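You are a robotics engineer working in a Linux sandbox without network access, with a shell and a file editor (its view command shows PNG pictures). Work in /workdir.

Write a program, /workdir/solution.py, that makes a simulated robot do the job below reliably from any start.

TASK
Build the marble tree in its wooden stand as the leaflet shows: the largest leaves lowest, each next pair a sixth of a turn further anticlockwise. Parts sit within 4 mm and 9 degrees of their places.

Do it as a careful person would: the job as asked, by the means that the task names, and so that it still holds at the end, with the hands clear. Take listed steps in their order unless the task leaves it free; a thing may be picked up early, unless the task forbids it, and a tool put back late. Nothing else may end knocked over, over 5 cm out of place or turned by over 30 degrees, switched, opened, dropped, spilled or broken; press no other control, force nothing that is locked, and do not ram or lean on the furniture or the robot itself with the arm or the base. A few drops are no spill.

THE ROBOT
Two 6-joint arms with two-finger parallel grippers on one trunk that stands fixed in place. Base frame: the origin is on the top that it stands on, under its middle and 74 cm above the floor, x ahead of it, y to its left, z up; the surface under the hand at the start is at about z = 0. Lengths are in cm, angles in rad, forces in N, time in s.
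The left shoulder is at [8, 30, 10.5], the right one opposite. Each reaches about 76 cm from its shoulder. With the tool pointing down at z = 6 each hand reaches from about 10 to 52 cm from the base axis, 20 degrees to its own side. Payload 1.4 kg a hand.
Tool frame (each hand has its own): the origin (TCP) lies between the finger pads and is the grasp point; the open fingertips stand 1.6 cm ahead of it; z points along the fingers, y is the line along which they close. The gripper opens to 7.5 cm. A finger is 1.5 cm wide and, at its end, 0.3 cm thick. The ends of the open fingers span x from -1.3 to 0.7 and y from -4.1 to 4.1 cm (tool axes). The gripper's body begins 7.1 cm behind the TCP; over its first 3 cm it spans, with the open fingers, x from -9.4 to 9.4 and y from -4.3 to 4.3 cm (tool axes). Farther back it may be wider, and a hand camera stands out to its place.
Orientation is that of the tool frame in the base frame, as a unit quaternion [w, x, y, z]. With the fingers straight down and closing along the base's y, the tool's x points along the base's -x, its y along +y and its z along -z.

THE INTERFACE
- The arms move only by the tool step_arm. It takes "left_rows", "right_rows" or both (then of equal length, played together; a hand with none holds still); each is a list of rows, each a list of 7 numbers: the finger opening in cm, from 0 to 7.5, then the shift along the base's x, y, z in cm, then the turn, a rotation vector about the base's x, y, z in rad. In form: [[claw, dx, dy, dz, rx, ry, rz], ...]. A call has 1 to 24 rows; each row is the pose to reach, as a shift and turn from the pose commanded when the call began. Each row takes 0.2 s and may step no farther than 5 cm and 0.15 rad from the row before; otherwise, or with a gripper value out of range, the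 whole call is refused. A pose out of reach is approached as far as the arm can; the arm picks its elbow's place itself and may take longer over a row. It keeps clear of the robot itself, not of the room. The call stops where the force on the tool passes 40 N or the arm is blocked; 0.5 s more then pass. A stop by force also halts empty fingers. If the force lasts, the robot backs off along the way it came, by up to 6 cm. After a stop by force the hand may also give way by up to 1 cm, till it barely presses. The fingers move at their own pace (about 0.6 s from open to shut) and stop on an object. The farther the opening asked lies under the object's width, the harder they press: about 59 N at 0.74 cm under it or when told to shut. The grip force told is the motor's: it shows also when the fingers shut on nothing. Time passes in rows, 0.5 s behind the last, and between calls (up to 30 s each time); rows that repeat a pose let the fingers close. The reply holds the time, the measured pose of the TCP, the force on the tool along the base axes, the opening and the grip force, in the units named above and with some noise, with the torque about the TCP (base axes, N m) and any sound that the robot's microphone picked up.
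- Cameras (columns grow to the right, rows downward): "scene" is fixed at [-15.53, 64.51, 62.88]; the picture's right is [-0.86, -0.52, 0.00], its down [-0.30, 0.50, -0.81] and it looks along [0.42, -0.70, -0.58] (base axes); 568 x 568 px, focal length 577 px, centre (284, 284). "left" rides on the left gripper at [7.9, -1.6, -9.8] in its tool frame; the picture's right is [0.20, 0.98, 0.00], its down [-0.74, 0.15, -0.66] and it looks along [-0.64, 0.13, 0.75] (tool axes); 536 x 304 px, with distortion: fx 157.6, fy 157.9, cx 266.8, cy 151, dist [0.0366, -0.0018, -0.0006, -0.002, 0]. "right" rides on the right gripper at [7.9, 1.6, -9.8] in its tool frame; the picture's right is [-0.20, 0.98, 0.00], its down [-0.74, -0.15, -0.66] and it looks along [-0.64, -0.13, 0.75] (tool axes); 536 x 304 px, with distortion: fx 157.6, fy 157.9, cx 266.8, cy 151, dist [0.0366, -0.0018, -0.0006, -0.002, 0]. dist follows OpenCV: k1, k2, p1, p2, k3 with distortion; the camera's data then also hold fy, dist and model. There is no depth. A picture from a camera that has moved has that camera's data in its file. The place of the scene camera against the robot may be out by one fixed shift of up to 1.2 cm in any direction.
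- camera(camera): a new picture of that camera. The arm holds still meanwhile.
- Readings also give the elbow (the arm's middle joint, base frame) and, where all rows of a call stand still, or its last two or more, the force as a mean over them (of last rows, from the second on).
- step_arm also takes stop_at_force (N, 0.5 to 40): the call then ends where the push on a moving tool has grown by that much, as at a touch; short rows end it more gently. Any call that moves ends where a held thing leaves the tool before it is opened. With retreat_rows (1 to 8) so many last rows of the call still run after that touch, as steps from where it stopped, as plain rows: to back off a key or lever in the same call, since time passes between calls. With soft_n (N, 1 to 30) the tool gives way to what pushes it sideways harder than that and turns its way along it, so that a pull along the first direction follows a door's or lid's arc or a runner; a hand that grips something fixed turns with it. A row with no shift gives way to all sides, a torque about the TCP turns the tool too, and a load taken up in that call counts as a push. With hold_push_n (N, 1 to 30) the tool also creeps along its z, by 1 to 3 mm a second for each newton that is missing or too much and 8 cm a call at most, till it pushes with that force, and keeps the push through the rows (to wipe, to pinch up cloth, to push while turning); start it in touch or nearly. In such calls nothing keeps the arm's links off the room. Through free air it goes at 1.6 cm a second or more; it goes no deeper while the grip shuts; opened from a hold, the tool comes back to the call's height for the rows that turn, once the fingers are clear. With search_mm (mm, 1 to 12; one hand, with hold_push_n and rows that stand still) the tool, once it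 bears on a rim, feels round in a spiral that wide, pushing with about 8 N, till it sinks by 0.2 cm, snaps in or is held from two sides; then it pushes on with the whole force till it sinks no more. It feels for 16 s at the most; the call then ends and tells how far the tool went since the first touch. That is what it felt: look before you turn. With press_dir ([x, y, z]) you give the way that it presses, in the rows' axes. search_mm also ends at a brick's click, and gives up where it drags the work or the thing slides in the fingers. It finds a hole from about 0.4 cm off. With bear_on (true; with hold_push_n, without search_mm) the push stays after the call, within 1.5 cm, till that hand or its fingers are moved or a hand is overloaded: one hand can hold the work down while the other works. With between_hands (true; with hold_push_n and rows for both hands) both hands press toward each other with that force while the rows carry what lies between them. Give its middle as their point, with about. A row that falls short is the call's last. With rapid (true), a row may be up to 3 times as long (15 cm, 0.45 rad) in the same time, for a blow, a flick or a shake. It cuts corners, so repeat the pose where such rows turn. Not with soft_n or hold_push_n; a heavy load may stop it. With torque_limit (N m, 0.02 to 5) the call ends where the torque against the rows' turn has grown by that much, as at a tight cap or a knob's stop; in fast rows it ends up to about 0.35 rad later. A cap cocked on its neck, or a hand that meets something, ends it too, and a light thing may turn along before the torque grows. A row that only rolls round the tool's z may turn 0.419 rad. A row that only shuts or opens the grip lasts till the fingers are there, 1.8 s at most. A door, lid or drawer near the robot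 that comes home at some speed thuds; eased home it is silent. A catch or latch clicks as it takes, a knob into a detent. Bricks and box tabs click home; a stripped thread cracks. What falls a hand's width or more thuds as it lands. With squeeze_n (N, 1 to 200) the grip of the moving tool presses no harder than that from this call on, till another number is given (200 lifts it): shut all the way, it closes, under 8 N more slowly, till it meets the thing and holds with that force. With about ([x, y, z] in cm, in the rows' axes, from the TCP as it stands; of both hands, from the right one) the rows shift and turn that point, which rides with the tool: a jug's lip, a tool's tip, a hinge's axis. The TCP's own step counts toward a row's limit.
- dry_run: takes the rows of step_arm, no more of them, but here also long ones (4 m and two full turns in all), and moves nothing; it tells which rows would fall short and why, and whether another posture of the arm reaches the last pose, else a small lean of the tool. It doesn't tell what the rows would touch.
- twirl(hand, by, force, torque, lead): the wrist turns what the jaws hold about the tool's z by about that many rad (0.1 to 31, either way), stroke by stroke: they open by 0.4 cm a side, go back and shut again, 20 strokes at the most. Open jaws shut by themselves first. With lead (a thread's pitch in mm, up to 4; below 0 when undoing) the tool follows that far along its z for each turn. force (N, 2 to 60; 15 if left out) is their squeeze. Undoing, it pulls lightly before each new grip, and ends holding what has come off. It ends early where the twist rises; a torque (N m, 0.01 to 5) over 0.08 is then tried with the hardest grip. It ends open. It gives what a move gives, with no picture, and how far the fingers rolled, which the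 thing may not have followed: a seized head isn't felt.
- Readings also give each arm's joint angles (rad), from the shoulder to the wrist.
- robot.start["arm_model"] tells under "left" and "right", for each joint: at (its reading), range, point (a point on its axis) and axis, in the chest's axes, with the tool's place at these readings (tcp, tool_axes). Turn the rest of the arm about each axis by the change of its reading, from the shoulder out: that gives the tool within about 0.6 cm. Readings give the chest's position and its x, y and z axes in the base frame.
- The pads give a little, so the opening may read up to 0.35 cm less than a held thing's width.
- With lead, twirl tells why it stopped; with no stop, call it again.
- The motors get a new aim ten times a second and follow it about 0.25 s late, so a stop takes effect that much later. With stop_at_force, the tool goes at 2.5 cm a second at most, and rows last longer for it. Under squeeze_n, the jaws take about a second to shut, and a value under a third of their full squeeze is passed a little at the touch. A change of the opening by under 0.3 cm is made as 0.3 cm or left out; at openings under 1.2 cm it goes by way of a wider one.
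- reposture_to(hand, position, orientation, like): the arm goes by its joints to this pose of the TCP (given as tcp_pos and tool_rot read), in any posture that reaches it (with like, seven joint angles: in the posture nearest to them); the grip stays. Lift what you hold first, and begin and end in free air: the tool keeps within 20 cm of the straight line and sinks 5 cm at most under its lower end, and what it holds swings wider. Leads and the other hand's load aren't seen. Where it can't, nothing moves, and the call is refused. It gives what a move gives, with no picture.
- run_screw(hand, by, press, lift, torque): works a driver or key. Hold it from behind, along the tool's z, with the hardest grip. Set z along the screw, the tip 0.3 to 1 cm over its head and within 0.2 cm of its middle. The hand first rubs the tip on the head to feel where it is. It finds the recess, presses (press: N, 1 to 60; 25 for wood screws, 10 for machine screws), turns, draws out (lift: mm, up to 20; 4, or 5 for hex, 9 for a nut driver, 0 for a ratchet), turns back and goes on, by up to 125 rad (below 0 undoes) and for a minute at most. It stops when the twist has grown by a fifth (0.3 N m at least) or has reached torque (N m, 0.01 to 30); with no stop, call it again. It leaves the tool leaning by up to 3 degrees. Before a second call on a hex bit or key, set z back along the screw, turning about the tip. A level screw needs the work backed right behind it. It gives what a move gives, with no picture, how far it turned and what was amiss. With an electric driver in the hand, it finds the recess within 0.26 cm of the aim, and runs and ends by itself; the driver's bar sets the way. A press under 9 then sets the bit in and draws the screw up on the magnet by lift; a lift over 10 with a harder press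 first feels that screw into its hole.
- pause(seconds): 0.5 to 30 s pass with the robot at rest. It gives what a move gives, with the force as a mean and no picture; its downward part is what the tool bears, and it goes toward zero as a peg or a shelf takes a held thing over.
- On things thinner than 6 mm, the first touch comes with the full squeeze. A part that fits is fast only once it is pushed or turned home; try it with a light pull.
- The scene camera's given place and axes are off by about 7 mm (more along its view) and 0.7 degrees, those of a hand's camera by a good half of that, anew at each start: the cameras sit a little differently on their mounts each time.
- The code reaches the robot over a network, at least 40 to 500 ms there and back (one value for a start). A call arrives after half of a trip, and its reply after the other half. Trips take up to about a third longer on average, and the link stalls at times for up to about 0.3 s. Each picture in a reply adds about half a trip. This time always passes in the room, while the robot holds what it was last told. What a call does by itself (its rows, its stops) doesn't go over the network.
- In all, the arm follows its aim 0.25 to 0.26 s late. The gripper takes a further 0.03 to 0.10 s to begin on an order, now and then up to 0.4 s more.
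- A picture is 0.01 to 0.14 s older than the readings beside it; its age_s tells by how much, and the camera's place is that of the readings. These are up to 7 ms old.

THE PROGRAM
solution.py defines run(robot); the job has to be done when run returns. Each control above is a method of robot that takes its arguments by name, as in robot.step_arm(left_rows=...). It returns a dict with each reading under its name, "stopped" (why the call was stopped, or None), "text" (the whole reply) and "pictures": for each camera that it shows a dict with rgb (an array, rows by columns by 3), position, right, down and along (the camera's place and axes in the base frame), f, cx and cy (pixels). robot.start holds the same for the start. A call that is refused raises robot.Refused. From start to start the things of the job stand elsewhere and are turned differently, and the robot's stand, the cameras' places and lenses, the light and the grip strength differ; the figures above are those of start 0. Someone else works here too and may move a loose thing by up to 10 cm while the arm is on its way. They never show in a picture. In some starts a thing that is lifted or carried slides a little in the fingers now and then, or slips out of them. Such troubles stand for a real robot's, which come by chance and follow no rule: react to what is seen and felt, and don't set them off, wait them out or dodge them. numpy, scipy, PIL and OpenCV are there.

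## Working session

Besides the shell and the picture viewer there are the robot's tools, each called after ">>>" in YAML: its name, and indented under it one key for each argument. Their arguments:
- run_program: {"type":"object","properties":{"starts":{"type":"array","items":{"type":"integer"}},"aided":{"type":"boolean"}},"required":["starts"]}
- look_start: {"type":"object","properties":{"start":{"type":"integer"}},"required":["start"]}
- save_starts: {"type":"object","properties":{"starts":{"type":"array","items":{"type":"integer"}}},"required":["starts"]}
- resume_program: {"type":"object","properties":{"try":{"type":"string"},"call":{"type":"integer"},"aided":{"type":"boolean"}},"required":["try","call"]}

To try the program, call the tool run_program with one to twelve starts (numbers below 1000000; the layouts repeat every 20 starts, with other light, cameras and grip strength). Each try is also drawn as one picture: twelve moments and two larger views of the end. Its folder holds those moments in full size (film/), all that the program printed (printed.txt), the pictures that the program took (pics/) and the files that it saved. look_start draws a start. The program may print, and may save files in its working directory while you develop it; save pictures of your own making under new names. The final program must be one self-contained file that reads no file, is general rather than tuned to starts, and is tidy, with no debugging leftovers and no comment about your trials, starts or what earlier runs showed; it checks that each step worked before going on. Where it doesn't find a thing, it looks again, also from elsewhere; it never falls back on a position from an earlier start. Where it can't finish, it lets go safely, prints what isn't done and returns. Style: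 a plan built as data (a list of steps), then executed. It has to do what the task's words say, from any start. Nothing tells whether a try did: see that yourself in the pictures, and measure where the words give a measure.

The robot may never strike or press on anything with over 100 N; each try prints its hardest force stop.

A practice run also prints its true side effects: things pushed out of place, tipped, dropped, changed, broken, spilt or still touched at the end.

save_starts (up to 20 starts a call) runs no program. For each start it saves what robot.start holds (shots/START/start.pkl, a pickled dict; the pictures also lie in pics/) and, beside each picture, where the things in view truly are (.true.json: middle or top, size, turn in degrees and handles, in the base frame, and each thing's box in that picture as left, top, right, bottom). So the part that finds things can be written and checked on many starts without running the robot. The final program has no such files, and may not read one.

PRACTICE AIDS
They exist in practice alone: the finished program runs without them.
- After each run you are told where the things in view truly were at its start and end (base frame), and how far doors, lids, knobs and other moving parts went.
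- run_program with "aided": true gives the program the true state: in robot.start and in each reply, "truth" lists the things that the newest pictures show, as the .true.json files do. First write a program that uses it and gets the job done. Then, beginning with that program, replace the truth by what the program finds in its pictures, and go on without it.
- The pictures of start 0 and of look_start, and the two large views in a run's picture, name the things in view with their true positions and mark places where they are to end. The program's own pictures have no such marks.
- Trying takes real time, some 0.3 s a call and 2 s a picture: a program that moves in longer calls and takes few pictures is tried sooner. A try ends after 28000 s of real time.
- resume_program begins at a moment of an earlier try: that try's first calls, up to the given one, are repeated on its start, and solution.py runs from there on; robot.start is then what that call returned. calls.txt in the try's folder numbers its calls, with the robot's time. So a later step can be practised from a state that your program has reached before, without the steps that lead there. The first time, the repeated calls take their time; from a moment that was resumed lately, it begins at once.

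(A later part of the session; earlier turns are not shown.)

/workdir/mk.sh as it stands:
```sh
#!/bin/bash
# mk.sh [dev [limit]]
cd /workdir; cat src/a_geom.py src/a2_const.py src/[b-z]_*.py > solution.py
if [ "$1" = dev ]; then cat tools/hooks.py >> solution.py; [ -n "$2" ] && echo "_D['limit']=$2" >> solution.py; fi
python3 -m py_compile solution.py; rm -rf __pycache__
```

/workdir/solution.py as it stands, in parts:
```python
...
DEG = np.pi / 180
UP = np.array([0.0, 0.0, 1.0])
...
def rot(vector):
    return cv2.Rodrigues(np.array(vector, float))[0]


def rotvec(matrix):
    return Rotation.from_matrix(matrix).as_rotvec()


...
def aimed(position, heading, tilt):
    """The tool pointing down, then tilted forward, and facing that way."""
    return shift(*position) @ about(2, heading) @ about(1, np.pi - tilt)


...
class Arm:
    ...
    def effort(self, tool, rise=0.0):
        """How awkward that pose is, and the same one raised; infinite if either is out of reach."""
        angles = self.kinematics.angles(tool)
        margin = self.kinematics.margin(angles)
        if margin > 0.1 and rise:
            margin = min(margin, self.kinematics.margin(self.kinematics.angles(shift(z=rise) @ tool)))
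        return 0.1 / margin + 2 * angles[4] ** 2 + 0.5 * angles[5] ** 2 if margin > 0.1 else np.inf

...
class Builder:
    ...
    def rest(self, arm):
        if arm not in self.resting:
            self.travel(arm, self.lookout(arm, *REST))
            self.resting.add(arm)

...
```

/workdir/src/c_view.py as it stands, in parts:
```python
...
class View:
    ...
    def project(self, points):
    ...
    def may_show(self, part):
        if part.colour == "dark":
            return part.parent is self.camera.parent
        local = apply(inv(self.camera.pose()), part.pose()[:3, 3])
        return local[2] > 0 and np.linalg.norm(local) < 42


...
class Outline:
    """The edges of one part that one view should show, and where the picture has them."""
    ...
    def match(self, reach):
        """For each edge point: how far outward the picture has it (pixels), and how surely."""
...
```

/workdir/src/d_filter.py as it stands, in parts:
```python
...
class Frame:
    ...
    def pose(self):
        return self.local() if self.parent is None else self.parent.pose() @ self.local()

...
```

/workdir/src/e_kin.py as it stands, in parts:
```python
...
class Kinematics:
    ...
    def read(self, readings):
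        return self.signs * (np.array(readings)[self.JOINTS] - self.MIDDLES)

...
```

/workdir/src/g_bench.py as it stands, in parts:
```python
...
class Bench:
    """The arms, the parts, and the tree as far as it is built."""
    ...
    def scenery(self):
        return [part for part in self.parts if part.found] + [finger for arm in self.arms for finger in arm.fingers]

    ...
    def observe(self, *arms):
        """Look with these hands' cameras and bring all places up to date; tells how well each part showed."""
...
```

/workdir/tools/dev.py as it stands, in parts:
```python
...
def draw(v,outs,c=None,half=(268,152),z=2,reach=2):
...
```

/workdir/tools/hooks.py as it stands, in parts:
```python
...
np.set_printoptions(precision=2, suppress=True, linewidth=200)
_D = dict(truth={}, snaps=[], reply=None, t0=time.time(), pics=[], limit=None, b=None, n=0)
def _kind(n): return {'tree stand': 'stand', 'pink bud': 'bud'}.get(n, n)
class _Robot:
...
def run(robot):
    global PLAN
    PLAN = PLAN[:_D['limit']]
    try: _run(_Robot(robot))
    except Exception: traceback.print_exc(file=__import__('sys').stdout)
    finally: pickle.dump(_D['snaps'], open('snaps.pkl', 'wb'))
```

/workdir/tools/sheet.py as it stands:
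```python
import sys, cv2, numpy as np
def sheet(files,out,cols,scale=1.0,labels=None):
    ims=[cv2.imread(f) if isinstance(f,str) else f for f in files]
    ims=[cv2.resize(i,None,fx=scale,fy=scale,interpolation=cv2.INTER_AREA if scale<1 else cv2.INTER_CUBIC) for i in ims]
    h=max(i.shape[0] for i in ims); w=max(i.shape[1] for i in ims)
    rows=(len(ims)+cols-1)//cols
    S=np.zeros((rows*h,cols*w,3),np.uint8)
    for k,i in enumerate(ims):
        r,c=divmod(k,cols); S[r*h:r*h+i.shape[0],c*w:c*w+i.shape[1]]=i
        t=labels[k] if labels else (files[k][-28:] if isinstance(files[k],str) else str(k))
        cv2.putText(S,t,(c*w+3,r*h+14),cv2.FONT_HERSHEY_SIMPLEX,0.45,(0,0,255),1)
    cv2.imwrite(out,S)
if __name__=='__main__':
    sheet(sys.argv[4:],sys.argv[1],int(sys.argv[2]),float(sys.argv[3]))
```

```bash
cd /workdir && python3 - <<'E'
s=open('tools/hooks.py').read()
s=s.replace('''def _kind(n)''','''_print, _log = print, []
def print(*a, **k):
    _log.append(' '.join(map(str, a)))
    if not _log[-1].startswith((' ', '==')): _print(*a)
def _kind(n)''')
s=s.replace("traceback.print_exc(file=__import__('sys').stdout)","print(traceback.format_exc())")
s=s.replace("    finally: pickle.dump(_D['snaps'], open('snaps.pkl', 'wb'))","    finally: pickle.dump(_D['snaps'], open('snaps.pkl', 'wb')); open('debug.txt', 'w').write('\\n'.join(_log) + '\\n')")
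open('tools/hooks.py','w').write(s)
E
./mk.sh dev 4
```

```text
(no output)
```

>>> run_program:
  starts: [1]
  aided: true

```text
start 1: the program ran to its end; ended at 53 s after 41 calls; force stops 0; side effects: tree trunk1 is still touched; picture: runs/012_start1/film.png
truly, at the start (base frame, cm): tree stand middle [27.6, -9.1, 1.4], turned -94.0 degrees; trunk piece middle [26.3, -27.4, 2.3], turned -84.0 degrees; purple leaf pair middle [29.7, 13.9, 1.0], turned -95.0 degrees; trunk piece middle [26.4, -33.6, 2.3], turned -103.0 degrees; blue leaf pair middle [22.4, 26.9, 1.0], turned -88.0 degrees; trunk piece middle [26.5, -39.8, 2.3], turned -67.0 degrees; green leaf pair middle [37.8, 27.0, 1.0], turned -97.0 degrees; trunk piece middle [32.5, -27.3, 2.3], turned -80.0 degrees; yellow leaf pair middle [37.3, 11.8, 1.0], turned -86.0 degrees; trunk piece middle [32.6, -33.5, 2.3], turned -95.0 degrees; orange leaf pair middle [21.9, 11.7, 1.0], turned -99.0 degrees; trunk piece middle [32.7, -39.7, 2.3], turned -72.0 degrees; red leaf pair middle [30.2, 29.0, 1.0], turned -84.0 degrees; pink bud middle [38.8, -33.4, 2.5], turned -79.0 degrees; trunk tray middle [32.6, -33.5, 0.5], turned -89.0 degrees; leaf tray middle [29.9, 19.9, 0.5], turned -92.0 degrees
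truly, at the end (base frame, cm): tree stand middle [27.6, -9.1, 1.4], turned -94.0 degrees; trunk piece middle [27.9, -8.8, 6.1], turned -31.0 degrees; purple leaf pair middle [29.7, 13.9, 1.0], turned -95.0 degrees; trunk piece middle [26.4, -33.6, 2.3], turned -103.0 degrees; blue leaf pair middle [22.4, 26.9, 1.0], turned -88.0 degrees; trunk piece middle [26.5, -39.8, 2.3], turned -67.0 degrees; green leaf pair middle [37.8, 27.0, 1.0], turned -97.0 degrees; trunk piece middle [32.5, -27.3, 2.3], turned -80.0 degrees; yellow leaf pair middle [37.3, 11.8, 1.0], turned -86.0 degrees; trunk piece middle [32.6, -33.5, 2.3], turned -95.0 degrees; orange leaf pair middle [21.9, 11.7, 1.0], turned -99.0 degrees; trunk piece middle [32.7, -39.7, 2.3], turned -72.0 degrees; red leaf pair middle [30.2, 29.0, 1.0], turned -84.0 degrees; pink bud middle [38.8, -33.4, 2.5], turned -79.0 degrees; leaf tray middle [29.9, 19.9, 0.5], turned -92.0 degrees; trunk tray middle [32.6, -33.5, 0.5], turned -89.0 degrees
Trouble: the tree does not show where it was.
Trouble: the tree does not show where it was.
Trouble: the tree does not show where it was.
Trouble: the tree does not show where it was.
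Not done: Step(action=<function Builder.add at 0x7efff9987600>, kind=Kind(name='trunk piece', shape=<<run_path>.Shape object at 0x7efffa133890>, colour='brown', symmetry=1.0471975511965976, width=1.2, opening=3.0, level=1.95, headings=array([0.52, 1.57, 2.62, 3.67, 4.71, 5.76])), turn=0.0)
```

```bash
cd /workdir; cut -c1-330 runs/012_start1/debug.txt | head -48
cat > tools/snap.py <<'E'
from dev import *
class Fake:
    def __init__(s,k): s.start=pickle.load(open(f'shots/{k%20}/start.pkl','rb')); s.pics={}
    def camera(s,camera): return {'pictures':{camera:s.pics[camera]}}
_B={}
def frames(b): return [f for a in b.arms for f in (a.hand,a.camera,*a.fingers)]+b.parts
def load(run): return pickle.load(open(glob.glob(f'/workdir/runs/{run}*/snaps.pkl')[0],'rb'))
def restore(s):
    if 'b' not in _B: _B['r']=Fake(0); _B['b']=Bench(_B['r'])
    b=_B['b']; F=frames(b); b.estimate.restore(s['est'])
    for f,(p,base,basis,found,way) in zip(F,s['frames']):
        f.parent=None if p is None else F[p]; f.base=base.copy(); f.basis=basis.copy(); f.found=found; f.in_the_way=way
    b.tree=[b.parts[i] for i in s['tree']]
    for a,(ang,w,held,g) in zip(b.arms,s['arms']): a.angles,a.width,a.gains=ang,w,g; a.held=None if held is None else b.parts[held]
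    _B['r'].pics={c:p for c,p,_ in s['pics']}
    return b,[b.arms[c=='right'] for c,_,_ in s['pics']],[t for _,_,T in s['pics'] for t in T]
def outs(b,v): return [Outline(v,p,b.scenery()) for p in b.scenery() if v.may_show(p)]
if __name__=='__main__':
    # snap.py run zoom(0=full) looks...
    S=load(sys.argv[1]); z=float(sys.argv[2]); ims=[]
    for i in map(int,sys.argv[3:]):
        b,arms,T=restore(S[i]); s=b.observe(*arms)
        print(i,' '.join(f'{p.kind.name[:3] if p.kind else "f"}{v.confirmed:.0f}/{v.expected:.0f}' for p,v in s.items() if v.expected>0))
        held=[a.held for a in b.arms if a.held]
        for v in b.views:
            if z==0: ims.append(draw(v,outs(b,v),z=1.2))
            else:
                c=v.project((held[0] if held else b.tree[-1]).pose()[:3,3]) if len(arms)==2 else (268,80)
                ims.append(draw(v,outs(b,v),c,(320/z,200/z),z))
    sheet(ims,'view/a.png',2)
E
python3 tools/snap.py 012 0 0 3 8
```

```text
== find_parts None call0 t=None real=0
  look#0 call3 l pur0.98 blu0.98 gre0.96 yel0.92 ora0.86 red0.95 tru?0.10
      pur[ 0.74 -0.78  0.01  1.42] blu[ 0.33 -0.78 -0.    1.59] gre[ 0.62 -0.43  0.01  1.41] yel[ 1.02 -0.63  0.    1.99] ora[ 0.71 -0.84 -0.02  1.52] red[ 0.35 -0.53 -0.01  1.37]
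  look#1 call6 r sta0.71 bud1.00 tru0.92 tru0.94 tru0.89 tru0.96 tru0.74 tru0.76
      sta[  0.24  -0.26  -0.05 -26.01] pur[ 0.74 -0.78  0.01  1.42] blu[ 0.33 -0.78 -0.    1.59] gre[ 0.62 -0.43  0.01  1.41] yel[ 1.02 -0.63  0.    1.99] ora[ 0.71 -0.84 -0.02  1.52] red[ 0.35 -0.53 -0.01  1.37] bud[ 1.76  0.16 -0.05 -0.  ] tru[  1.58  -0.53  -0.05 -15.06] tru[ 1.98 -0.64 -0.05  5.08] tru[  1.62  -0.18  -0.05 -
== study_stand None call6 t=9.2 real=11
  look#2 call8 r sta0.95 pur0.95 yel0.68 ora0.62
      sta[  0.99  -0.34  -0.04 -26.04] pur[ 0.61 -0.4   0.    1.1 ] blu[ 0.34 -0.39 -0.    1.29] gre[ 0.52 -0.13  0.    1.  ] yel[ 0.82 -0.29 -0.02  1.39] ora[ 0.63 -0.42 -0.01  1.17] red[ 0.31 -0.19 -0.01  1.01] bud[ 1.68 -0.29 -0.05 -0.  ] tru[  1.5   -0.56  -0.05 -15.83] tru[ 1.69 -0.66 -0.05  3.95] tru[  1.53  -0.41  -0.05 -
  look#3 call10 r sta0.68 pur0.91 blu0.92 yel0.68 ora0.55
      sta[  0.97  -0.33  -0.04 -25.92] pur[ 0.66 -0.33 -0.01  1.07] blu[ 0.38 -0.32  0.01  1.29] gre[ 0.56 -0.04  0.    1.01] yel[ 0.88 -0.22 -0.03  1.29] ora[ 0.68 -0.35 -0.01  1.12] red[ 0.36 -0.11 -0.01  1.02] bud[ 1.67 -0.28 -0.05 -0.  ] tru[  1.48  -0.55  -0.05 -15.84] tru[ 1.67 -0.65 -0.05  3.96] tru[  1.52  -0.4   -0.05 -
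  look#4 call12 r sta0.67 pur0.98 yel0.56 ora0.44
      sta[  0.95  -0.32  -0.04 -25.87] pur[ 0.67 -0.3  -0.01  1.01] blu[ 0.41 -0.29  0.01  1.22] gre[ 0.6  -0.02  0.    0.93] yel[ 0.89 -0.2  -0.03  1.19] ora[ 0.7  -0.31 -0.01  1.03] red[ 0.39 -0.07 -0.01  0.95] bud[ 1.66 -0.27 -0.05 -0.  ] tru[  1.47  -0.54  -0.05 -15.84] tru[ 1.65 -0.64 -0.05  3.98] tru[  1.5   -0.39  -0.05 -
== add trunk piece call12 t=15.2 real=20
  move right cost 0.88 at [ 27.62 -27.85   0.4 ] tilt 25 heading 30
  look#5 call14 r sta0.62 bud0.91 tru0.80 tru0.82 tru0.77 tru0.90 tru0.65 tru0.62
      ABS [ 1.22 -0.39 -0.06 14.15  0.44  0.  ]
  move right cost 0.85 at [ 27.51 -27.82   0.39] tilt 25 heading 30
    settle call16 miss [0.02 0.01 0.79] [-0.21 -0.32 -0.3 ] lead [ 0.   0.  -0.4] F [-0.3, 0.6, -0.3] w 2.96
  look#6 call17 r sta0.58 tru0.89 tru0.65 tru0.59 tru0.86 tru0.65 tru0.61
      ABS [ 1.22 -0.4  -0.07  2.47  0.86  0.  ]
    settle call18 miss [ 0.09 -0.06  0.12] [-0.47 -0.16 -0.29] lead [-0.01 -0.   -1.19] F [0.2, 0.3, 0.3] w 2.96
    grasp call19 miss [ 0.1  -0.05  1.42] [-0.47 -0.16 -0.29] lead [-0.06  0.03 -1.25] F [-0.2, 0.7, 0.2] w 2.96
    settle call24 miss [-0.06 -0.07  1.51] [-0.1  -0.15 -0.33] lead [-0.06  0.03 -1.25] F [-0.3, -0.1, 0.4] w 1.08
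  look#7 call26 lr sta0.36 pur0.58 yel0.73 ora0.76 tru0.83 tru0.62
      REL [-0.3  -0.39  0.66 -3.41] lean [0.59 1.  ] host [3.27 0.41 0.  ]
Trouble: the tree does not show where it was.
    settle call29 miss [0.03 0.05 1.23] [-0.35 -0.39 -0.01] lead [-0.03  0.06 -1.5 ] F [0.3, 0.9, -0.1] w 1.08
  look#8 call31 lr sta0.39 pur0.59 yel0.74 ora0.66 tru0.72
      REL [-0.36 -0.39  0.68 -2.8 ] lean [0.99 2.  ] host [3.16 0.46 0.  ]
Trouble: the tree does not show where it was.
    settle call34 miss [-0.1   0.06  1.12] [-0.34 -0.28 -0.18] lead [-0.04  0.04 -1.5 ] F [0.4, 1.3, 0.9] w 1.08
  look#9 call36 lr sta0.37 pur0.69 yel0.72 ora0.60 tru0.76 tru?0.06
      REL [-0.29 -0.42  0.71 -3.13] lean [1. 1.] host [3.13 0.49 0.  ]
Trouble: the tree does not show where it was.
    settle call39 miss [ 0.03 -0.06  1.22] [-0.24 -0.31 -0.45] lead [ 0.01  0.01 -1.5 ] F [-0.6, 0.2, 0.7] w 1.08
  look#10 call41 lr sta0.40 pur0.70 yel0.71 ora0.58 tru0.75 tru0.50
      REL [-0.3  -0.36  0.72 -3.37] lean [0.86 1.  ] host [3.07 0.5  0.  ]
Trouble: the tree does not show where it was.
Not done: Step(action=<function Builder.add at 0x7efff9987600>, kind=Kind(name='trunk piece', shape=<<run_path>.Shape object at 0x7efffa133890>, colour='brown', symmetry=1.0471975511965976, width=1.2, opening=3.0, level=1.95, headings=array([0.52, 1.57, 2.62, 3.67, 4.71, 5.76])), turn=0.0)
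0 f83/90 f88/95 pur184/188 blu267/273 gre140/147 yel91/98 ora144/168 red133/140 tru9/98
3 sta206/302 pur152/167 blu150/163 yel78/114 ora101/184 f42/46 f81/86
8 sta346/884 pur96/163 yel113/152 ora60/91 tru139/192 f56/56 f32/40 f71/76
```

View /workdir/view/a.png

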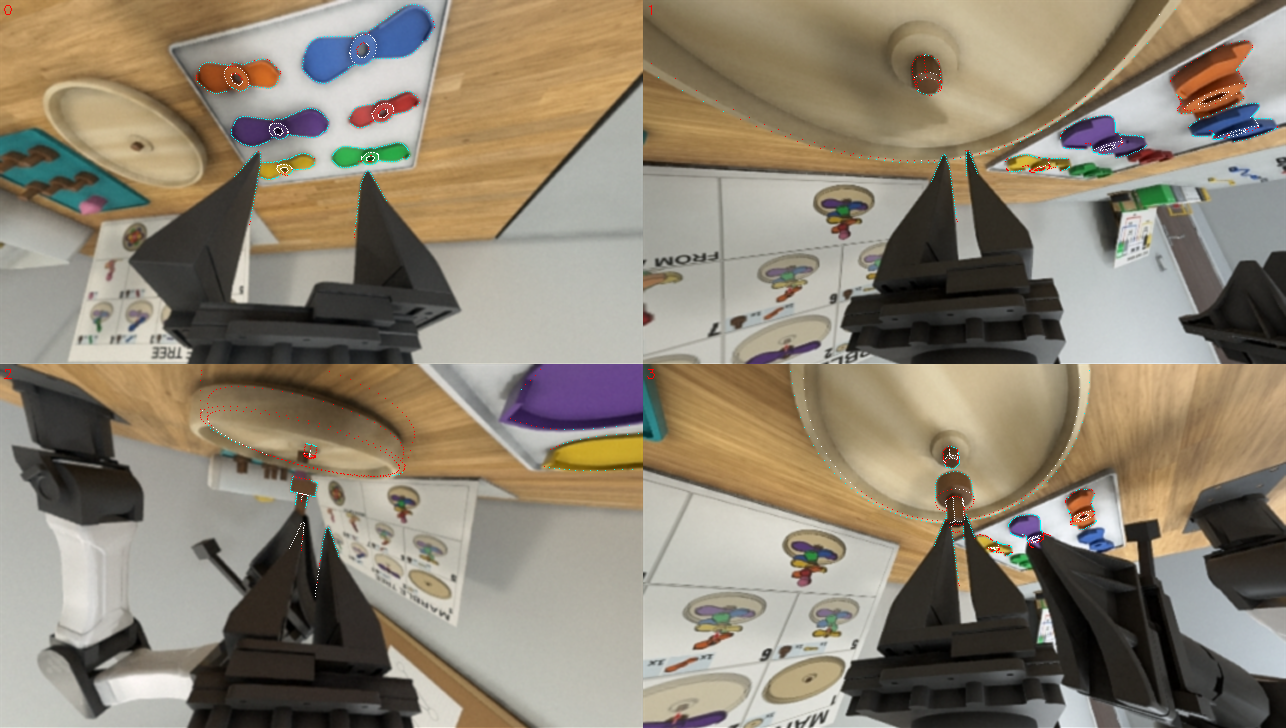

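```bash
cd /workdir && sed -n 14,30p runs/012_start1/calls.txt | cut -c1-600
```

```text
14 18.0 s camera
15 19.8 s step_arm
16 21.6 s step_arm
17 21.6 s camera
18 24.0 s step_arm
19 24.8 s step_arm
20 26.1 s step_arm
21 27.9 s step_arm
22 30.3 s step_arm
23 34.8 s step_arm
24 36.8 s step_arm
25 36.9 s camera
26 37.0 s camera
27 38.3 s step_arm
28 40.0 s step_arm
29 42.0 s step_arm
30 42.0 s camera
```

```bash
cd /workdir && head -14 runs/012_start1/calls.txt; sed -n 1,12p runs/008_start0/calls.txt; python3 - <<'E'
import pickle,numpy as np
np.set_printoptions(precision=2,suppress=True,linewidth=200)
S=pickle.load(open('runs/012_start1/snaps.pkl','rb'))
for s in S[5:]: print(s['n'],s['frames'][4][1][:3,3],[ (c,np.array(p['position']),p.get('age_s')) for c,p,_ in s['pics']])
E
```

```text
1 2.1 s step_arm
2 4.1 s step_arm
3 4.1 s camera
4 7.6 s step_arm
5 9.2 s step_arm
6 9.2 s camera
7 11.6 s step_arm
8 11.7 s camera
9 13.2 s step_arm
10 13.2 s camera
11 15.2 s step_arm
12 15.2 s camera
13 18.0 s step_arm
14 18.0 s camera
1 1.5 s step_arm
2 2.0 s camera
3 4.4 s step_arm
4 4.8 s camera
5 6.8 s step_arm
6 7.3 s camera
7 8.9 s step_arm
8 9.3 s camera
9 11.5 s step_arm
10 13.9 s step_arm
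11 14.3 s camera
12 17.0 s step_arm
14 [ 26.78 -27.46   9.97] [('right', array([ 16.11, -31.04,  15.73]), 0.033)]
17 [ 26.07 -27.57   5.71] [('right', array([ 15.  , -27.92,  11.74]), 0.048)]
26 [ 27.47 -10.14   9.94] [('left', array([17.53,  9.62,  7.26]), 0.034), ('right', array([ 20.51, -19.04,  15.71]), 0.025)]
31 [27.97 -9.53  9.  ] [('left', array([17.1 ,  9.33,  6.89]), 0.035), ('right', array([ 21.03, -18.53,  14.68]), 0.026)]
36 [27.85 -9.58  8.83] [('left', array([17.01,  9.25,  6.86]), 0.021), ('right', array([ 20.88, -18.53,  14.56]), 0.034)]
41 [28.04 -9.61  8.94] [('left', array([16.96,  9.08,  6.89]), 0.035), ('right', array([ 21.03, -18.49,  14.69]), 0.026)]
```

```bash
cd /workdir && python3 - <<'E'
s=open('tools/hooks.py').read()
s=s.replace('''        if r['stopped']: print('   STOP\'''','''        h = [x for x in k if x.endswith('rows')][0]; _D['calls'].append((_D['n'], k, {a: b for a, b in r.items() if a not in ('pictures', 'truth')}))
        if r['stopped']: print('   STOP\'''')
s=s.replace("_D = dict(","_D = dict(calls=[], ")
s=s.replace("finally: pickle.dump(","finally: pickle.dump(_D['calls'], open('calls.pkl', 'wb')); pickle.dump(")
open('tools/hooks.py','w').write(s)
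E
./mk.sh dev 3; cat tools/e2.py | head -40
```

```text
def run(robot):
    B=Bot(robot); h='right'; B.truth=robot.start['truth']
    try: test(B,h)
    finally: B.save()
def insert(B,h,name,target,yaw,ztop,R,A,tag,off=(0,0),depth=1.2):
    p=np.r_[target[:2],ztop+5.0]
    B.go(h,p,R)
    for k in range(4):
        B.diag(h,p,R,A); B.pic(h,tag+'hover'); t=B.near(name,B.pose(h)[0]); print('  hover',brief(t),B.pose(h)[0],B.last[h+'_force'])
        e=np.r_[target[:2]+off,ztop+0.4]-np.r_[t['centre'][:2],t['foot_top_z'][0]]
        dy=wrap((yaw-t['yaw'])*D,60*D)
        if np.abs(e[:2]).max()<0.06 and abs(e[2])<.2 and abs(dy)<1.5*D: break
        if k==3: break
        c=np.array(t['centre']); m=B.pose(h)[0]
        p=p+e+(Rz(dy)-np.eye(3))@(m-c); R=Rz(dy)@R
    for k in range(int((depth+.4)/.4)+2):
        B.go(h,B.cmd[h][0]-[0,0,.4]); B.pic(h,tag+'down'); t=B.near(name,B.pose(h)[0]); print('  down',brief(t),B.pose(h)[0],B.cmd[h][0],B.last[h+'_force'])
    B.grip(h,4.5 if 'leaf' in name else 3); B.pic(h,tag+'open'); print('  open',brief(B.near(name,B.pose(h)[0])))
    B.go(h,B.cmd[h][0]+[0,0,5]); B.pic(h,tag+'up'); t=B.near(name,B.pose(h)[0]); print('  up',brief(t),brief(B.near('stand',target)))
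    return t
def test(B,h):
    base=np.array([6,-30,0]); st=B.near('stand',base); S=np.array(st['centre'])
    leaf=B.near('purple',base)
    t=B.near('trunk piece',np.array([30,-27,2])); c=np.array(t['centre']); print(brief(t))
    az=np.arctan2(*(c-base)[1::-1]); az+=wrap((t['yaw']+30)*D-az,60*D); print('az',az/D)
    A=Rz(az); R=A@Ry(-25*D)@DOWN
    p=np.r_[c[:2],2.4+1.75]-A@[.5,0,0]-[0,.5,0]
    B.go(h,p+[0,0,6],R,claw=4); B.pic(h,'above'); B.go(h,p,v=1); B.pic(h,'at'); print(B.pose(h)[0],p,B.last[h+'_force'])
    B.grip(h,0); B.pic(h,'closed'); print(brief(B.near('trunk piece',c)))
    B.go(h,p+[0,0,6]); B.pic(h,'lifted'); t=B.near('trunk piece',c+[0,0,5]); print(brief(t))
    yaw=st['yaw']+90
    az2=np.arctan2(*(S-base)[1::-1]); turn=az2-az; turn+=wrap((yaw-t['yaw'])*D-turn,60*D); print('az2',az2/D,(az+turn)/D)
    t=insert(B,h,'trunk piece',S,yaw,2.7,Rz(turn)@R,Rz(az2),'T1')
    # leaf
    c=np.array(leaf['centre']); az=np.arctan2(*(c-base)[1::-1]); print('az',az/D); az+=np.clip(wrap(leaf['yaw']*D-az,np.pi),-20*D,20*D); print(az/D,brief(leaf))
    B.go('left',[25,45,20])
    A=Rz(az); R=A@Ry(-25*D)@DOWN
    p=np.r_[c[:2],.7+1.75]-A@[.3,0,0]-[0,.5,0]
    B.go(h,B.cmd[h][0]+[0,0,2]); B.go(h,p+[0,0,7],R,claw=5.5); B.pic(h,'above'); B.go(h,p,v=1); B.pic(h,'at'); print(B.pose(h)[0],p,B.last[h+'_force'])
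    B.grip(h,0); B.pic(h,'closed'); print(brief(B.near('purple',c)))
```

>>> run_program:
  starts: [1]
  aided: true

```text
start 1: the program ran to its end; ended at 401 s after 272 calls; force stops 0; side effects: tree trunk2 is still touched; picture: runs/013_start1/film.png
truly, at the start (base frame, cm): tree stand middle [27.6, -9.1, 1.4], turned -94.0 degrees; trunk piece middle [26.3, -27.4, 2.3], turned -84.0 degrees; purple leaf pair middle [29.7, 13.9, 1.0], turned -95.0 degrees; trunk piece middle [26.4, -33.6, 2.3], turned -103.0 degrees; blue leaf pair middle [22.4, 26.9, 1.0], turned -88.0 degrees; trunk piece middle [26.5, -39.8, 2.3], turned -67.0 degrees; green leaf pair middle [37.8, 27.0, 1.0], turned -97.0 degrees; trunk piece middle [32.5, -27.3, 2.3], turned -80.0 degrees; yellow leaf pair middle [37.3, 11.8, 1.0], turned -86.0 degrees; trunk piece middle [32.6, -33.5, 2.3], turned -95.0 degrees; orange leaf pair middle [21.9, 11.7, 1.0], turned -99.0 degrees; trunk piece middle [32.7, -39.7, 2.3], turned -72.0 degrees; red leaf pair middle [30.2, 29.0, 1.0], turned -84.0 degrees; pink bud middle [38.8, -33.4, 2.5], turned -79.0 degrees; trunk tray middle [32.6, -33.5, 0.5], turned -89.0 degrees; leaf tray middle [29.9, 19.9, 0.5], turned -92.0 degrees
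truly, at the end (base frame, cm): tree stand middle [27.6, -9.1, 1.4], turned -94.0 degrees; trunk piece middle [23.9, -4.5, 2.4], turned 73.0 degrees; purple leaf pair middle [29.7, 13.9, 1.0], turned -95.0 degrees; trunk piece middle [27.6, -9.1, 10.2], turned -32.0 degrees; blue leaf pair middle [22.4, 26.9, 1.0], turned -88.0 degrees; trunk piece middle [26.5, -39.8, 2.3], turned -67.0 degrees; green leaf pair middle [37.8, 27.0, 1.0], turned -97.0 degrees; trunk piece middle [32.5, -27.3, 2.3], turned -80.0 degrees; yellow leaf pair middle [37.3, 11.8, 1.0], turned -86.0 degrees; trunk piece middle [32.6, -33.5, 2.3], turned -95.0 degrees; orange leaf pair middle [21.9, 11.7, 1.0], turned -99.0 degrees; trunk piece middle [32.7, -39.7, 2.3], turned -72.0 degrees; red leaf pair middle [30.2, 29.0, 1.0], turned -84.0 degrees; pink bud middle [38.8, -33.4, 2.5], turned -79.0 degrees; leaf tray middle [29.9, 19.9, 0.5], turned -92.0 degrees; trunk tray middle [32.6, -33.5, 0.5], turned -89.0 degrees
Trouble: the part has slipped out of the fingers.
Trouble: the trunk piece does not show in the fingers.
Trouble: the tree does not show where it was.
Trouble: the trunk piece does not go onto the peg.
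Not done: Step(action=<function Builder.add at 0x7f2e6265b600>, kind=Kind(name='trunk piece', shape=<<run_path>.Shape object at 0x7f2e66347890>, colour='brown', symmetry=1.0471975511965976, width=1.2, opening=3.0, level=1.95, headings=array([0.52, 1.57, 2.62, 3.67, 4.71, 5.76])), turn=0.0)
```

```bash
cd /workdir; python3 - <<'E'
import pickle,numpy as np
np.set_printoptions(precision=2,suppress=True,linewidth=200)
C=pickle.load(open('runs/013_start1/calls.pkl','rb'))
for n,k,r in C:
    if 14<=n<=28:
        h=list(k)[0]; rows=np.array(k[h]); s=h[:-5]
        print(n,s,len(rows),'last',rows[-1],'-> t',r['time'],r[s+'_tcp_pos'],r[s+'_force'],r[s+'_grip_width'])
print([r['text'] for n,k,r in C if n==19][0][:900])
E
cut -c1-200 runs/013_start1/debug.txt | sed -n 14,50p
```

```text
15 right 4 last [ 3.   -0.35  0.26 -0.15 -0.03  0.02 -0.32] -> t 19.4 [26.2, -27.6, 9.78] [1.4, -0.1, 0.9] 2.96
16 right 7 last [ 3.   -0.05 -0.03 -5.09  0.    0.    0.  ] -> t 21.4 [26.12, -27.62, 5.48] [-0.7, 1.1, -0.4] 2.96
18 right 7 last [ 3.   -0.11  0.04 -0.61 -0.    0.   -0.05] -> t 23.7 [26.05, -27.55, 4.98] [-0.2, 1.0, 1.0] 2.96
19 right 4 last [ 3.   -0.05 -0.01 -1.35  0.    0.    0.  ] -> t 24.5 [26.04, -27.56, 4.97] [0.8, 0.6, 0.4] 2.96
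20 right 2 last [0. 0. 0. 0. 0. 0. 0.] -> t 25.7 [25.97, -27.56, 4.84] [0.5, -0.4, 1.7] 1.08
21 right 6 last [ 0.    0.2  -0.01  8.32 -0.   -0.   -0.  ] -> t 27.4 [26.02, -27.6, 12.71] [-1.2, 0.9, -0.5] 1.08
22 right 10 last [ 0.    1.35 17.43 -0.57  0.04 -0.02  0.96] -> t 30.0 [27.23, -10.71, 12.26] [-0.1, 0.0, -1.2] 1.08
23 left 13 last [  1.5    1.86 -31.41 -11.38  -0.01  -0.13  -0.18] -> t 33.7 [27.34, 3.74, 6.89] [0.1, -0.4, 0.9] 1.54
24 right 7 last [ 0.   -0.06 -0.04 -3.03 -0.    0.    0.  ] -> t 35.7 [27.42, -10.23, 9.78] [-0.3, -0.1, 0.4] 1.08
27 right 7 last [ 0.    0.21  0.2  -1.17 -0.01  0.01 -0.01] -> t 38.3 [27.57, -10.07, 8.56] [0.6, 1.6, 0.6] 1.08
28 right 7 last [ 0.    0.04  0.05  0.    0.    0.   -0.  ] -> t 40.3 [27.67, -9.94, 8.61] [0.8, -0.7, 1.3] 1.08
time: 24.5
left_tcp_pos: [25.43, 35.24, 17.84]
left_tool_rot: [0.111, -0.121, 0.986, 0.014]
left_force: [0.4, -0.4, 0.8]
left_wrist_torque: [0.01, -0.03, -0.03]
left_grip_width: 7.5
left_gripper_force: 0.1
left_joint angles: [-0.262, -0.283, 0.0, 1.838, 1.361, 1.567, -0.017]
left_elbow: [0.8, 28.59, 35.89]
right_tcp_pos: [26.04, -27.56, 4.97]
right_tool_rot: [0.187, -0.047, 0.981, 0.012]
right_force: [0.8, 0.6, 0.4]
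right_wrist_torque: [0.01, -0.01, -0.01]
right_grip_width: 2.96
right_gripper_force: 0.0
right_joint angles: [0.117, -0.436, 0.0, 2.466, 0.735, 1.573, 0.023]
right_elbow: [-3.09, -31.12, 34.4]
right hand out of reach, approached as far as the arm can: row 1 (row 1: the arm would meet the robot's body; short by 0.5 cm and 0.0 rad)
right joints allow a turn about the tool's z of: [2.269, 0.0]
chest position: [-0.0, -0.0, 10.5]
chest axes: [[1.0, 0.0, 0.0], [0.0, 1.0, 0.0], [0.0
  move right cost 0.91 at [ 27.59 -27.87   0.4 ] tilt 25 heading 30
  look#5 call14 r sta0.61 bud0.91 tru0.76 tru0.79 tru0.72 tru0.92 tru0.65 tru0.65
      ABS [ 1.24 -0.37 -0.06 16.66  0.42  0.  ]
  move right cost 0.86 at [ 27.52 -27.8    0.39] tilt 25 heading 30
    settle call16 miss [ 0.04 -0.03  0.58] [-0.28 -0.41 -0.24] lead [ 0.   0.  -0.4] F [-0.7, 1.1, -0.4] w 2.96
  look#6 call17 r sta0.61 tru0.87 tru0.64 tru0.74 tru0.74 tru0.62 tru0.65
      ABS [ 1.23 -0.38 -0.07  1.09  0.8   0.  ]
    settle call18 miss [0.07 0.01 0.11] [-0.26 -0.11 -0.2 ] lead [-0.02  0.02 -0.98] F [-0.2, 1.0, 1.0] w 2.96
    grasp call19 miss [ 0.06 -0.    1.4 ] [-0.26 -0.11 -0.2 ] lead [-0.06  0.01 -1.03] F [0.8, 0.6, 0.4] w 2.96
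    settle call24 miss [-0.04 -0.06  1.5 ] [-0.23 -0.51 -0.53] lead [-0.06  0.01 -1.03] F [-0.3, -0.1, 0.4] w 1.08
  look#7 call26 lr sta0.59 pur0.96 blu0.86 gre0.96 yel0.70 ora0.43 red0.92 tru0.77
      REL [ 0.07 -0.03  0.06 -4.04] lean [1.47 2.  ] host [4.46 0.38 0.  ]
    settle call27 miss [-0.11 -0.02  0.98] [-0.29 -0.19 -0.36] lead [-0.04  0.04 -1.5 ] F [0.6, 1.6, 0.6] w 1.08
    settle call28 miss [0.06 0.01 1.03] [-0.33 -0.29 -0.28] lead [ 0.02  0.06 -1.5 ] F [0.8, -0.7, 1.3] w 1.08
    settle call29 miss [-0.   -0.01  1.03] [-0.42 -0.16 -0.28] lead [-0.01  0.05 -1.5 ] F [0.2, 0.8, 0.0] w 1.08
    settle call30 miss [0.01 0.05 1.02] [-0.31 -0.18 -0.26] lead [-0.01  0.05 -1.5 ] F [0.0, -0.4, 0.4] w 1.08
    settle call31 miss [ 0.02 -0.03  1.  ] [-0.29 -0.19 -0.36] lead [-0.01  0.03 -1.5 ] F [-0.8, 0.1, 0.6] w 1.08
  look#8 call33 lr sta0.62 pur0.95 blu0.87 gre0.96 yel0.65 ora0.41 red0.92 tru0.66
      REL [ 0.01 -0.04  0.02 -3.03] lean [0.87 1.  ] host [4.24 0.41 0.  ]
    line_up call33 miss [ 0.   -0.05  0.97] [-0.37 -0.31 -0.03] lead [-0.02  0.04 -1.5 ] F [-0.8, 0.1, 0.6] w 1.08
    settle call34 miss [-0.08 -0.02  0.92] [-0.26 -0.17 -0.42] lead [-0.02  0.04 -1.5 ] F [-0.7, 0.4, 0.4] w 1.08
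    settle call35 miss [0.03 0.08 1.01] [-0.27 -0.29 -0.43] lead [ 0.02  0.05 -1.5 ] F [-0.1, -0.1, 0.4] w 1.08
    settle call36 miss [ 0.02 -0.02  1.03] [-0.39 -0.26 -0.45] lead [ 0.    0.01 -1.5 ] F [0.4, -0.2, 0.1] w 1.08
   STOP 37 time: 54.0
left_tcp_pos: [27.31, 3.78, 6.76]
left_tool_rot: [0.18, -0.04, 0.983, -0.014]
left_force: [-0.3, -0.2, 0.3]
left_wrist_torque: [-0.02, 0.02, -0.01]
left_grip_width: 1.54
left_gripper_force: 0.1
left_joint angles: [0.92, 0.147, 0.0, 1.887, 0.871, 1.848, 0.969]
left_elbow: [9.51, 25.31, 36.6]
right_tcp_pos: [27.51, -9.76, 9.95]
right_tool_rot: [0.163, -0.487, 0.851, 0.11]
right_force: [0.
Trouble: the part has slipped out of the fingers.
  move right cost 0.86 at [ 27.79 -33.93   0.4 ] tilt 25 heading -30
```

```bash
cd /workdir && cat > tools/txt.py <<'E'
import pickle,sys,glob,re,collections
C=pickle.load(open(glob.glob(f'runs/{sys.argv[1]}*/calls.pkl')[0],'rb')); last=None
for n,k,r in C:
    x=[l for l in r['text'].split('\n') if not re.match(r'(time|left_|right_|chest|(left|right) joints allow)',l)]
    key=re.sub(r'[\d.]+','',' '.join(x))
    if x and key!=last: s=list(k)[0][:-5]; print(n,s,r[s+'_tcp_pos'],' | '.join(x)[:330])
    last=key
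E
python3 tools/txt.py 013 | head -24
```

```text
16 right [26.12, -27.62, 5.48] right hand out of reach, approached as far as the arm can: row 7 (row 7: the arm would meet the robot's body; short by 0.6 cm and 0.0 rad)
19 right [26.04, -27.56, 4.97] right hand out of reach, approached as far as the arm can: row 1 (row 1: the arm would meet the robot's body; short by 0.5 cm and 0.0 rad)
37 right [27.51, -9.76, 9.95] stopped in row 4 (right hand): the held thing left the tool; the commanded pose is now the measured one
58 right [27.42, -9.97, 8.46] right hand out of reach, approached as far as the arm can: row 1 (row 1: the arm would meet the other arm; short by 0.8 cm and 0.0 rad)
```

```bash
cd /workdir
cat > tools/e6.py <<'E'

import pickle
def rows_for(arm, poses, opening=3.0):
    return [np.r_[opening, p[:3, 3] - arm.command[:3, 3], rotvec(p[:3, :3] @ arm.command[:3, :3].T)].tolist() for p in poses]
def run(robot):
    B = Builder(robot); left, right = B.bench.arms; out = []
    B.rest(left); B.rest(right)
    try:
        base = right.kinematics.base
        for az, tilt, off, z in list(product((0,), (0, 16, 25, 36), (0, 30, -30, 60, -60, 90), (2.5, 4.5, 9, 16))) + list(product((60, 90), (25,), (0, -40), (3, 12))):
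            P = [aimed(base + rot(UP * az * DEG) @ [r, 0, z], (az + off) * DEG, tilt * DEG) for r in (np.arange(27, 8, -0.8) if az == 0 else np.arange(19, 38, .8))]
            r = robot.dry_run(right_rows=rows_for(right, P)); out.append(('body', (az, tilt, off, z), P, None, r))
            if len(out) in (1, 50): print(r)
        rng = np.random.default_rng(1); n = 0
        while n < 90:
            target = np.array([rng.uniform(22, 34), rng.uniform(-12, 3), rng.uniform(5, 20)])
            a = aimed(target, np.arctan2(*(target - base)[1::-1]) + rng.normal() * .3, 25 * DEG)
            d = rng.uniform(-130, -30) * DEG; h = d + rng.normal() * .5; t = rng.uniform(20, 65) * DEG; dz = rng.uniform(-3, 4)
            P = [aimed(target - rot(UP * d) @ [r, 0, -dz], h, t) for r in np.arange(22, 0, -1.0)]
            if right.effort(a) == np.inf or any(left.effort(p) == np.inf for p in P): continue
            n += 1
            r = robot.dry_run(right_rows=rows_for(right, [a] * len(P), 1.2), left_rows=rows_for(left, P, 1.5)); out.append(('arm', None, P, a, r))
            if n == 1: print(r)
    finally:
        pickle.dump(out, open('probe.pkl', 'wb'))
E
./mk.sh; cat tools/e6.py >> solution.py
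```

```text
(no output)
```

>>> run_program:
  starts: [1]
  aided: true

```text
start 1: the program ran to its end; ended at 16 s after 196 calls; force stops 0; side effects: none; picture: runs/014_start1/film.png
truly, at the start (base frame, cm): tree stand middle [27.6, -9.1, 1.4], turned -94.0 degrees; trunk piece middle [26.3, -27.4, 2.3], turned -84.0 degrees; purple leaf pair middle [29.7, 13.9, 1.0], turned -95.0 degrees; trunk piece middle [26.4, -33.6, 2.3], turned -103.0 degrees; blue leaf pair middle [22.4, 26.9, 1.0], turned -88.0 degrees; trunk piece middle [26.5, -39.8, 2.3], turned -67.0 degrees; green leaf pair middle [37.8, 27.0, 1.0], turned -97.0 degrees; trunk piece middle [32.5, -27.3, 2.3], turned -80.0 degrees; yellow leaf pair middle [37.3, 11.8, 1.0], turned -86.0 degrees; trunk piece middle [32.6, -33.5, 2.3], turned -95.0 degrees; orange leaf pair middle [21.9, 11.7, 1.0], turned -99.0 degrees; trunk piece middle [32.7, -39.7, 2.3], turned -72.0 degrees; red leaf pair middle [30.2, 29.0, 1.0], turned -84.0 degrees; pink bud middle [38.8, -33.4, 2.5], turned -79.0 degrees; trunk tray middle [32.6, -33.5, 0.5], turned -89.0 degrees; leaf tray middle [29.9, 19.9, 0.5], turned -92.0 degrees
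truly, at the end (base frame, cm): tree stand middle [27.6, -9.1, 1.4], turned -94.0 degrees; trunk piece middle [26.3, -27.4, 2.3], turned -84.0 degrees; purple leaf pair middle [29.7, 13.9, 1.0], turned -95.0 degrees; trunk piece middle [26.4, -33.6, 2.3], turned -103.0 degrees; blue leaf pair middle [22.4, 26.9, 1.0], turned -88.0 degrees; trunk piece middle [26.5, -39.8, 2.3], turned -67.0 degrees; green leaf pair middle [37.8, 27.0, 1.0], turned -97.0 degrees; trunk piece middle [32.5, -27.3, 2.3], turned -80.0 degrees; yellow leaf pair middle [37.3, 11.8, 1.0], turned -86.0 degrees; trunk piece middle [32.6, -33.5, 2.3], turned -95.0 degrees; orange leaf pair middle [21.9, 11.7, 1.0], turned -99.0 degrees; trunk piece middle [32.7, -39.7, 2.3], turned -72.0 degrees; red leaf pair middle [30.2, 29.0, 1.0], turned -84.0 degrees; pink bud middle [38.8, -33.4, 2.5], turned -79.0 degrees; trunk tray middle [32.6, -33.5, 0.5], turned -89.0 degrees; leaf tray middle [29.9, 19.9, 0.5], turned -92.0 degrees
ame': 'trunk tray', 'centre': [32.6, -33.5, 0.5], 'size': [20.0, 20.0, 0.9], 'yaw': -89.0, 'tilt': 0, 'foot_top_z': [0.0, 0.9]}, {'name': 'leaf tray', 'centre': [29.9, 19.9, 0.5], 'size': [30.0, 24.0, 0.9], 'yaw': -92.0, 'tilt': 0, 'foot_top_z': [0.0, 0.9]}], 'pictures': {}}
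{'stopped': None, 'text': 'every row is in reach', 'every row is in reach': '', 'truth': [{'name': 'tree stand', 'centre': [27.6, -9.1, 1.4], 'size': [19.0, 19.3, 2.7], 'yaw': -94.0, 'tilt': 0, 'foot_top_z': [0.0, 2.7]}, {'name': 'trunk piece', 'centre': [26.3, -27.4, 2.3], 'size': [2.8, 2.8, 3.7], 'yaw': -84.0, 'tilt': 0, 'foot_top_z': [0.4, 4.1]}, {'name': 'purple leaf pair', 'centre': [29.7, 13.9, 1.0], 'size': [15.4, 4.7, 1.2], 'yaw': -95.0, 'tilt': 0, 'foot_top_z': [0.4, 1.6]}, {'name': 'trunk piece', 'centre': [26.4, -33.6, 2.3], 'size': [2.8, 2.8, 3.7], 'yaw': -103.0, 'tilt': 0, 'foot_top_z': [0.4, 4.1]}, {'name': 'blue leaf pair', 'centre': [22.4, 26.9, 1.0], 'size': [14.2, 4.4, 1.2], 'yaw': -88.0, 'tilt': 0, 'foot_top_z': [0.4, 1.6]}, {'name': 'trunk piece', 'centre': [26.5, -39.8, 2.3], 'size': [2.8, 2.8, 3.7], 'yaw': -67.0, 'tilt': 0, 'foot_top_z': [0.4, 4.1]}, {'name': 'green leaf pair', 'centre': [37.8, 27.0, 1.0], 'size': [13.0, 4.0, 1.2], 'yaw': -97.0, 'tilt': 0, 'foot_top_z': [0.4, 1.6]}, {'name': 'trunk piece', 'centre': [32.5, -27.3, 2.3], 'size': [2.8, 2.8, 3.7], 'yaw': -80.0, 'tilt': 0, 'foot_top_z': [0.4, 4.1]}, {'name': 'yellow leaf pair', 'centre': [37.3, 11.8, 1.0], 'size': [11.8, 3.6, 1.2], 'yaw': -86.0, 'tilt': 0, 'foot_top_z': [0.4, 1.6]}, {'name': 'trunk piece', 'centre': [32.6, -33.5, 2.3], 'size': [2.8, 2.8, 3.7], 'yaw': -95.0, 'tilt': 0, 'foot_top_z': [0.4, 4.1]}, {'name': 'orange leaf pair', 'centre': [21.9, 11.7, 1.0], 'size': [10.6, 3.2, 1.2], 'yaw': -99.0, 'tilt': 0, 'foot_top_z': [0.4, 1.6]}, {'name': 'trunk piece', 'centre': [32.7, -39.7, 2.3], 'size': [2.8, 2.8, 3.7], 'yaw': -72.0, 'tilt': 0, 'foot_top_z': [0.4, 4.1]}, {'name': 'red leaf pair', 'centre': [30.2, 29.0, 1.0], 'size': [9.4, 2.8, 1.2], 'yaw': -84.0, 'tilt': 0, 'foot_top_z':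 [0.4, 1.6]}, {'name': 'pink bud', 'centre': [38.8, -33.4, 2.5], 'size': [3.3, 3.3, 4.1], 'yaw': -79.0, 'tilt': 0, 'foot_top_z': [0.4, 4.5]}, {'name': 'trunk tray', 'centre': [32.6, -33.5, 0.5], 'size': [20.0, 20.0, 0.9], 'yaw': -89.0, 'tilt': 0, 'foot_top_z': [0.0, 0.9]}, {'name': 'leaf tray', 'centre': [29.9, 19.9, 0.5], 'size': [30.0, 24.0, 0.9], 'yaw': -92.0, 'tilt': 0, 'foot_top_z': [0.0, 0.9]}], 'pictures': {}}
```

```bash
cd /workdir && cat > tools/v.py <<'E'
from snap import *
import re
O=pickle.load(open('runs/014_start1/probe.pkl','rb'))
print([o[4]['text'][:700] for o in O if o[1]==(0,25,0,4.5)][0]); print([o[4]['text'][:500] for o in O if o[0]=='arm' and 'other' in o[4]['text']][0])
E
python3 tools/v.py
```

```text
right hand would fall short: row 10, 11, 12, 13, 14, 15, 16, 17, 18, 19, 20, 21, 22, 23, 24 (row 10: the arm would meet the robot's body; short by 1.0 cm and 0.0 rad; no clear posture reaches the last pose from here)
left hand would fall short: row 17, 18, 19, 20, 21, 22 (row 17: the arm would meet the other arm; short by 1.1 cm and 0.0 rad; another posture of the arm reaches the last pose)
```

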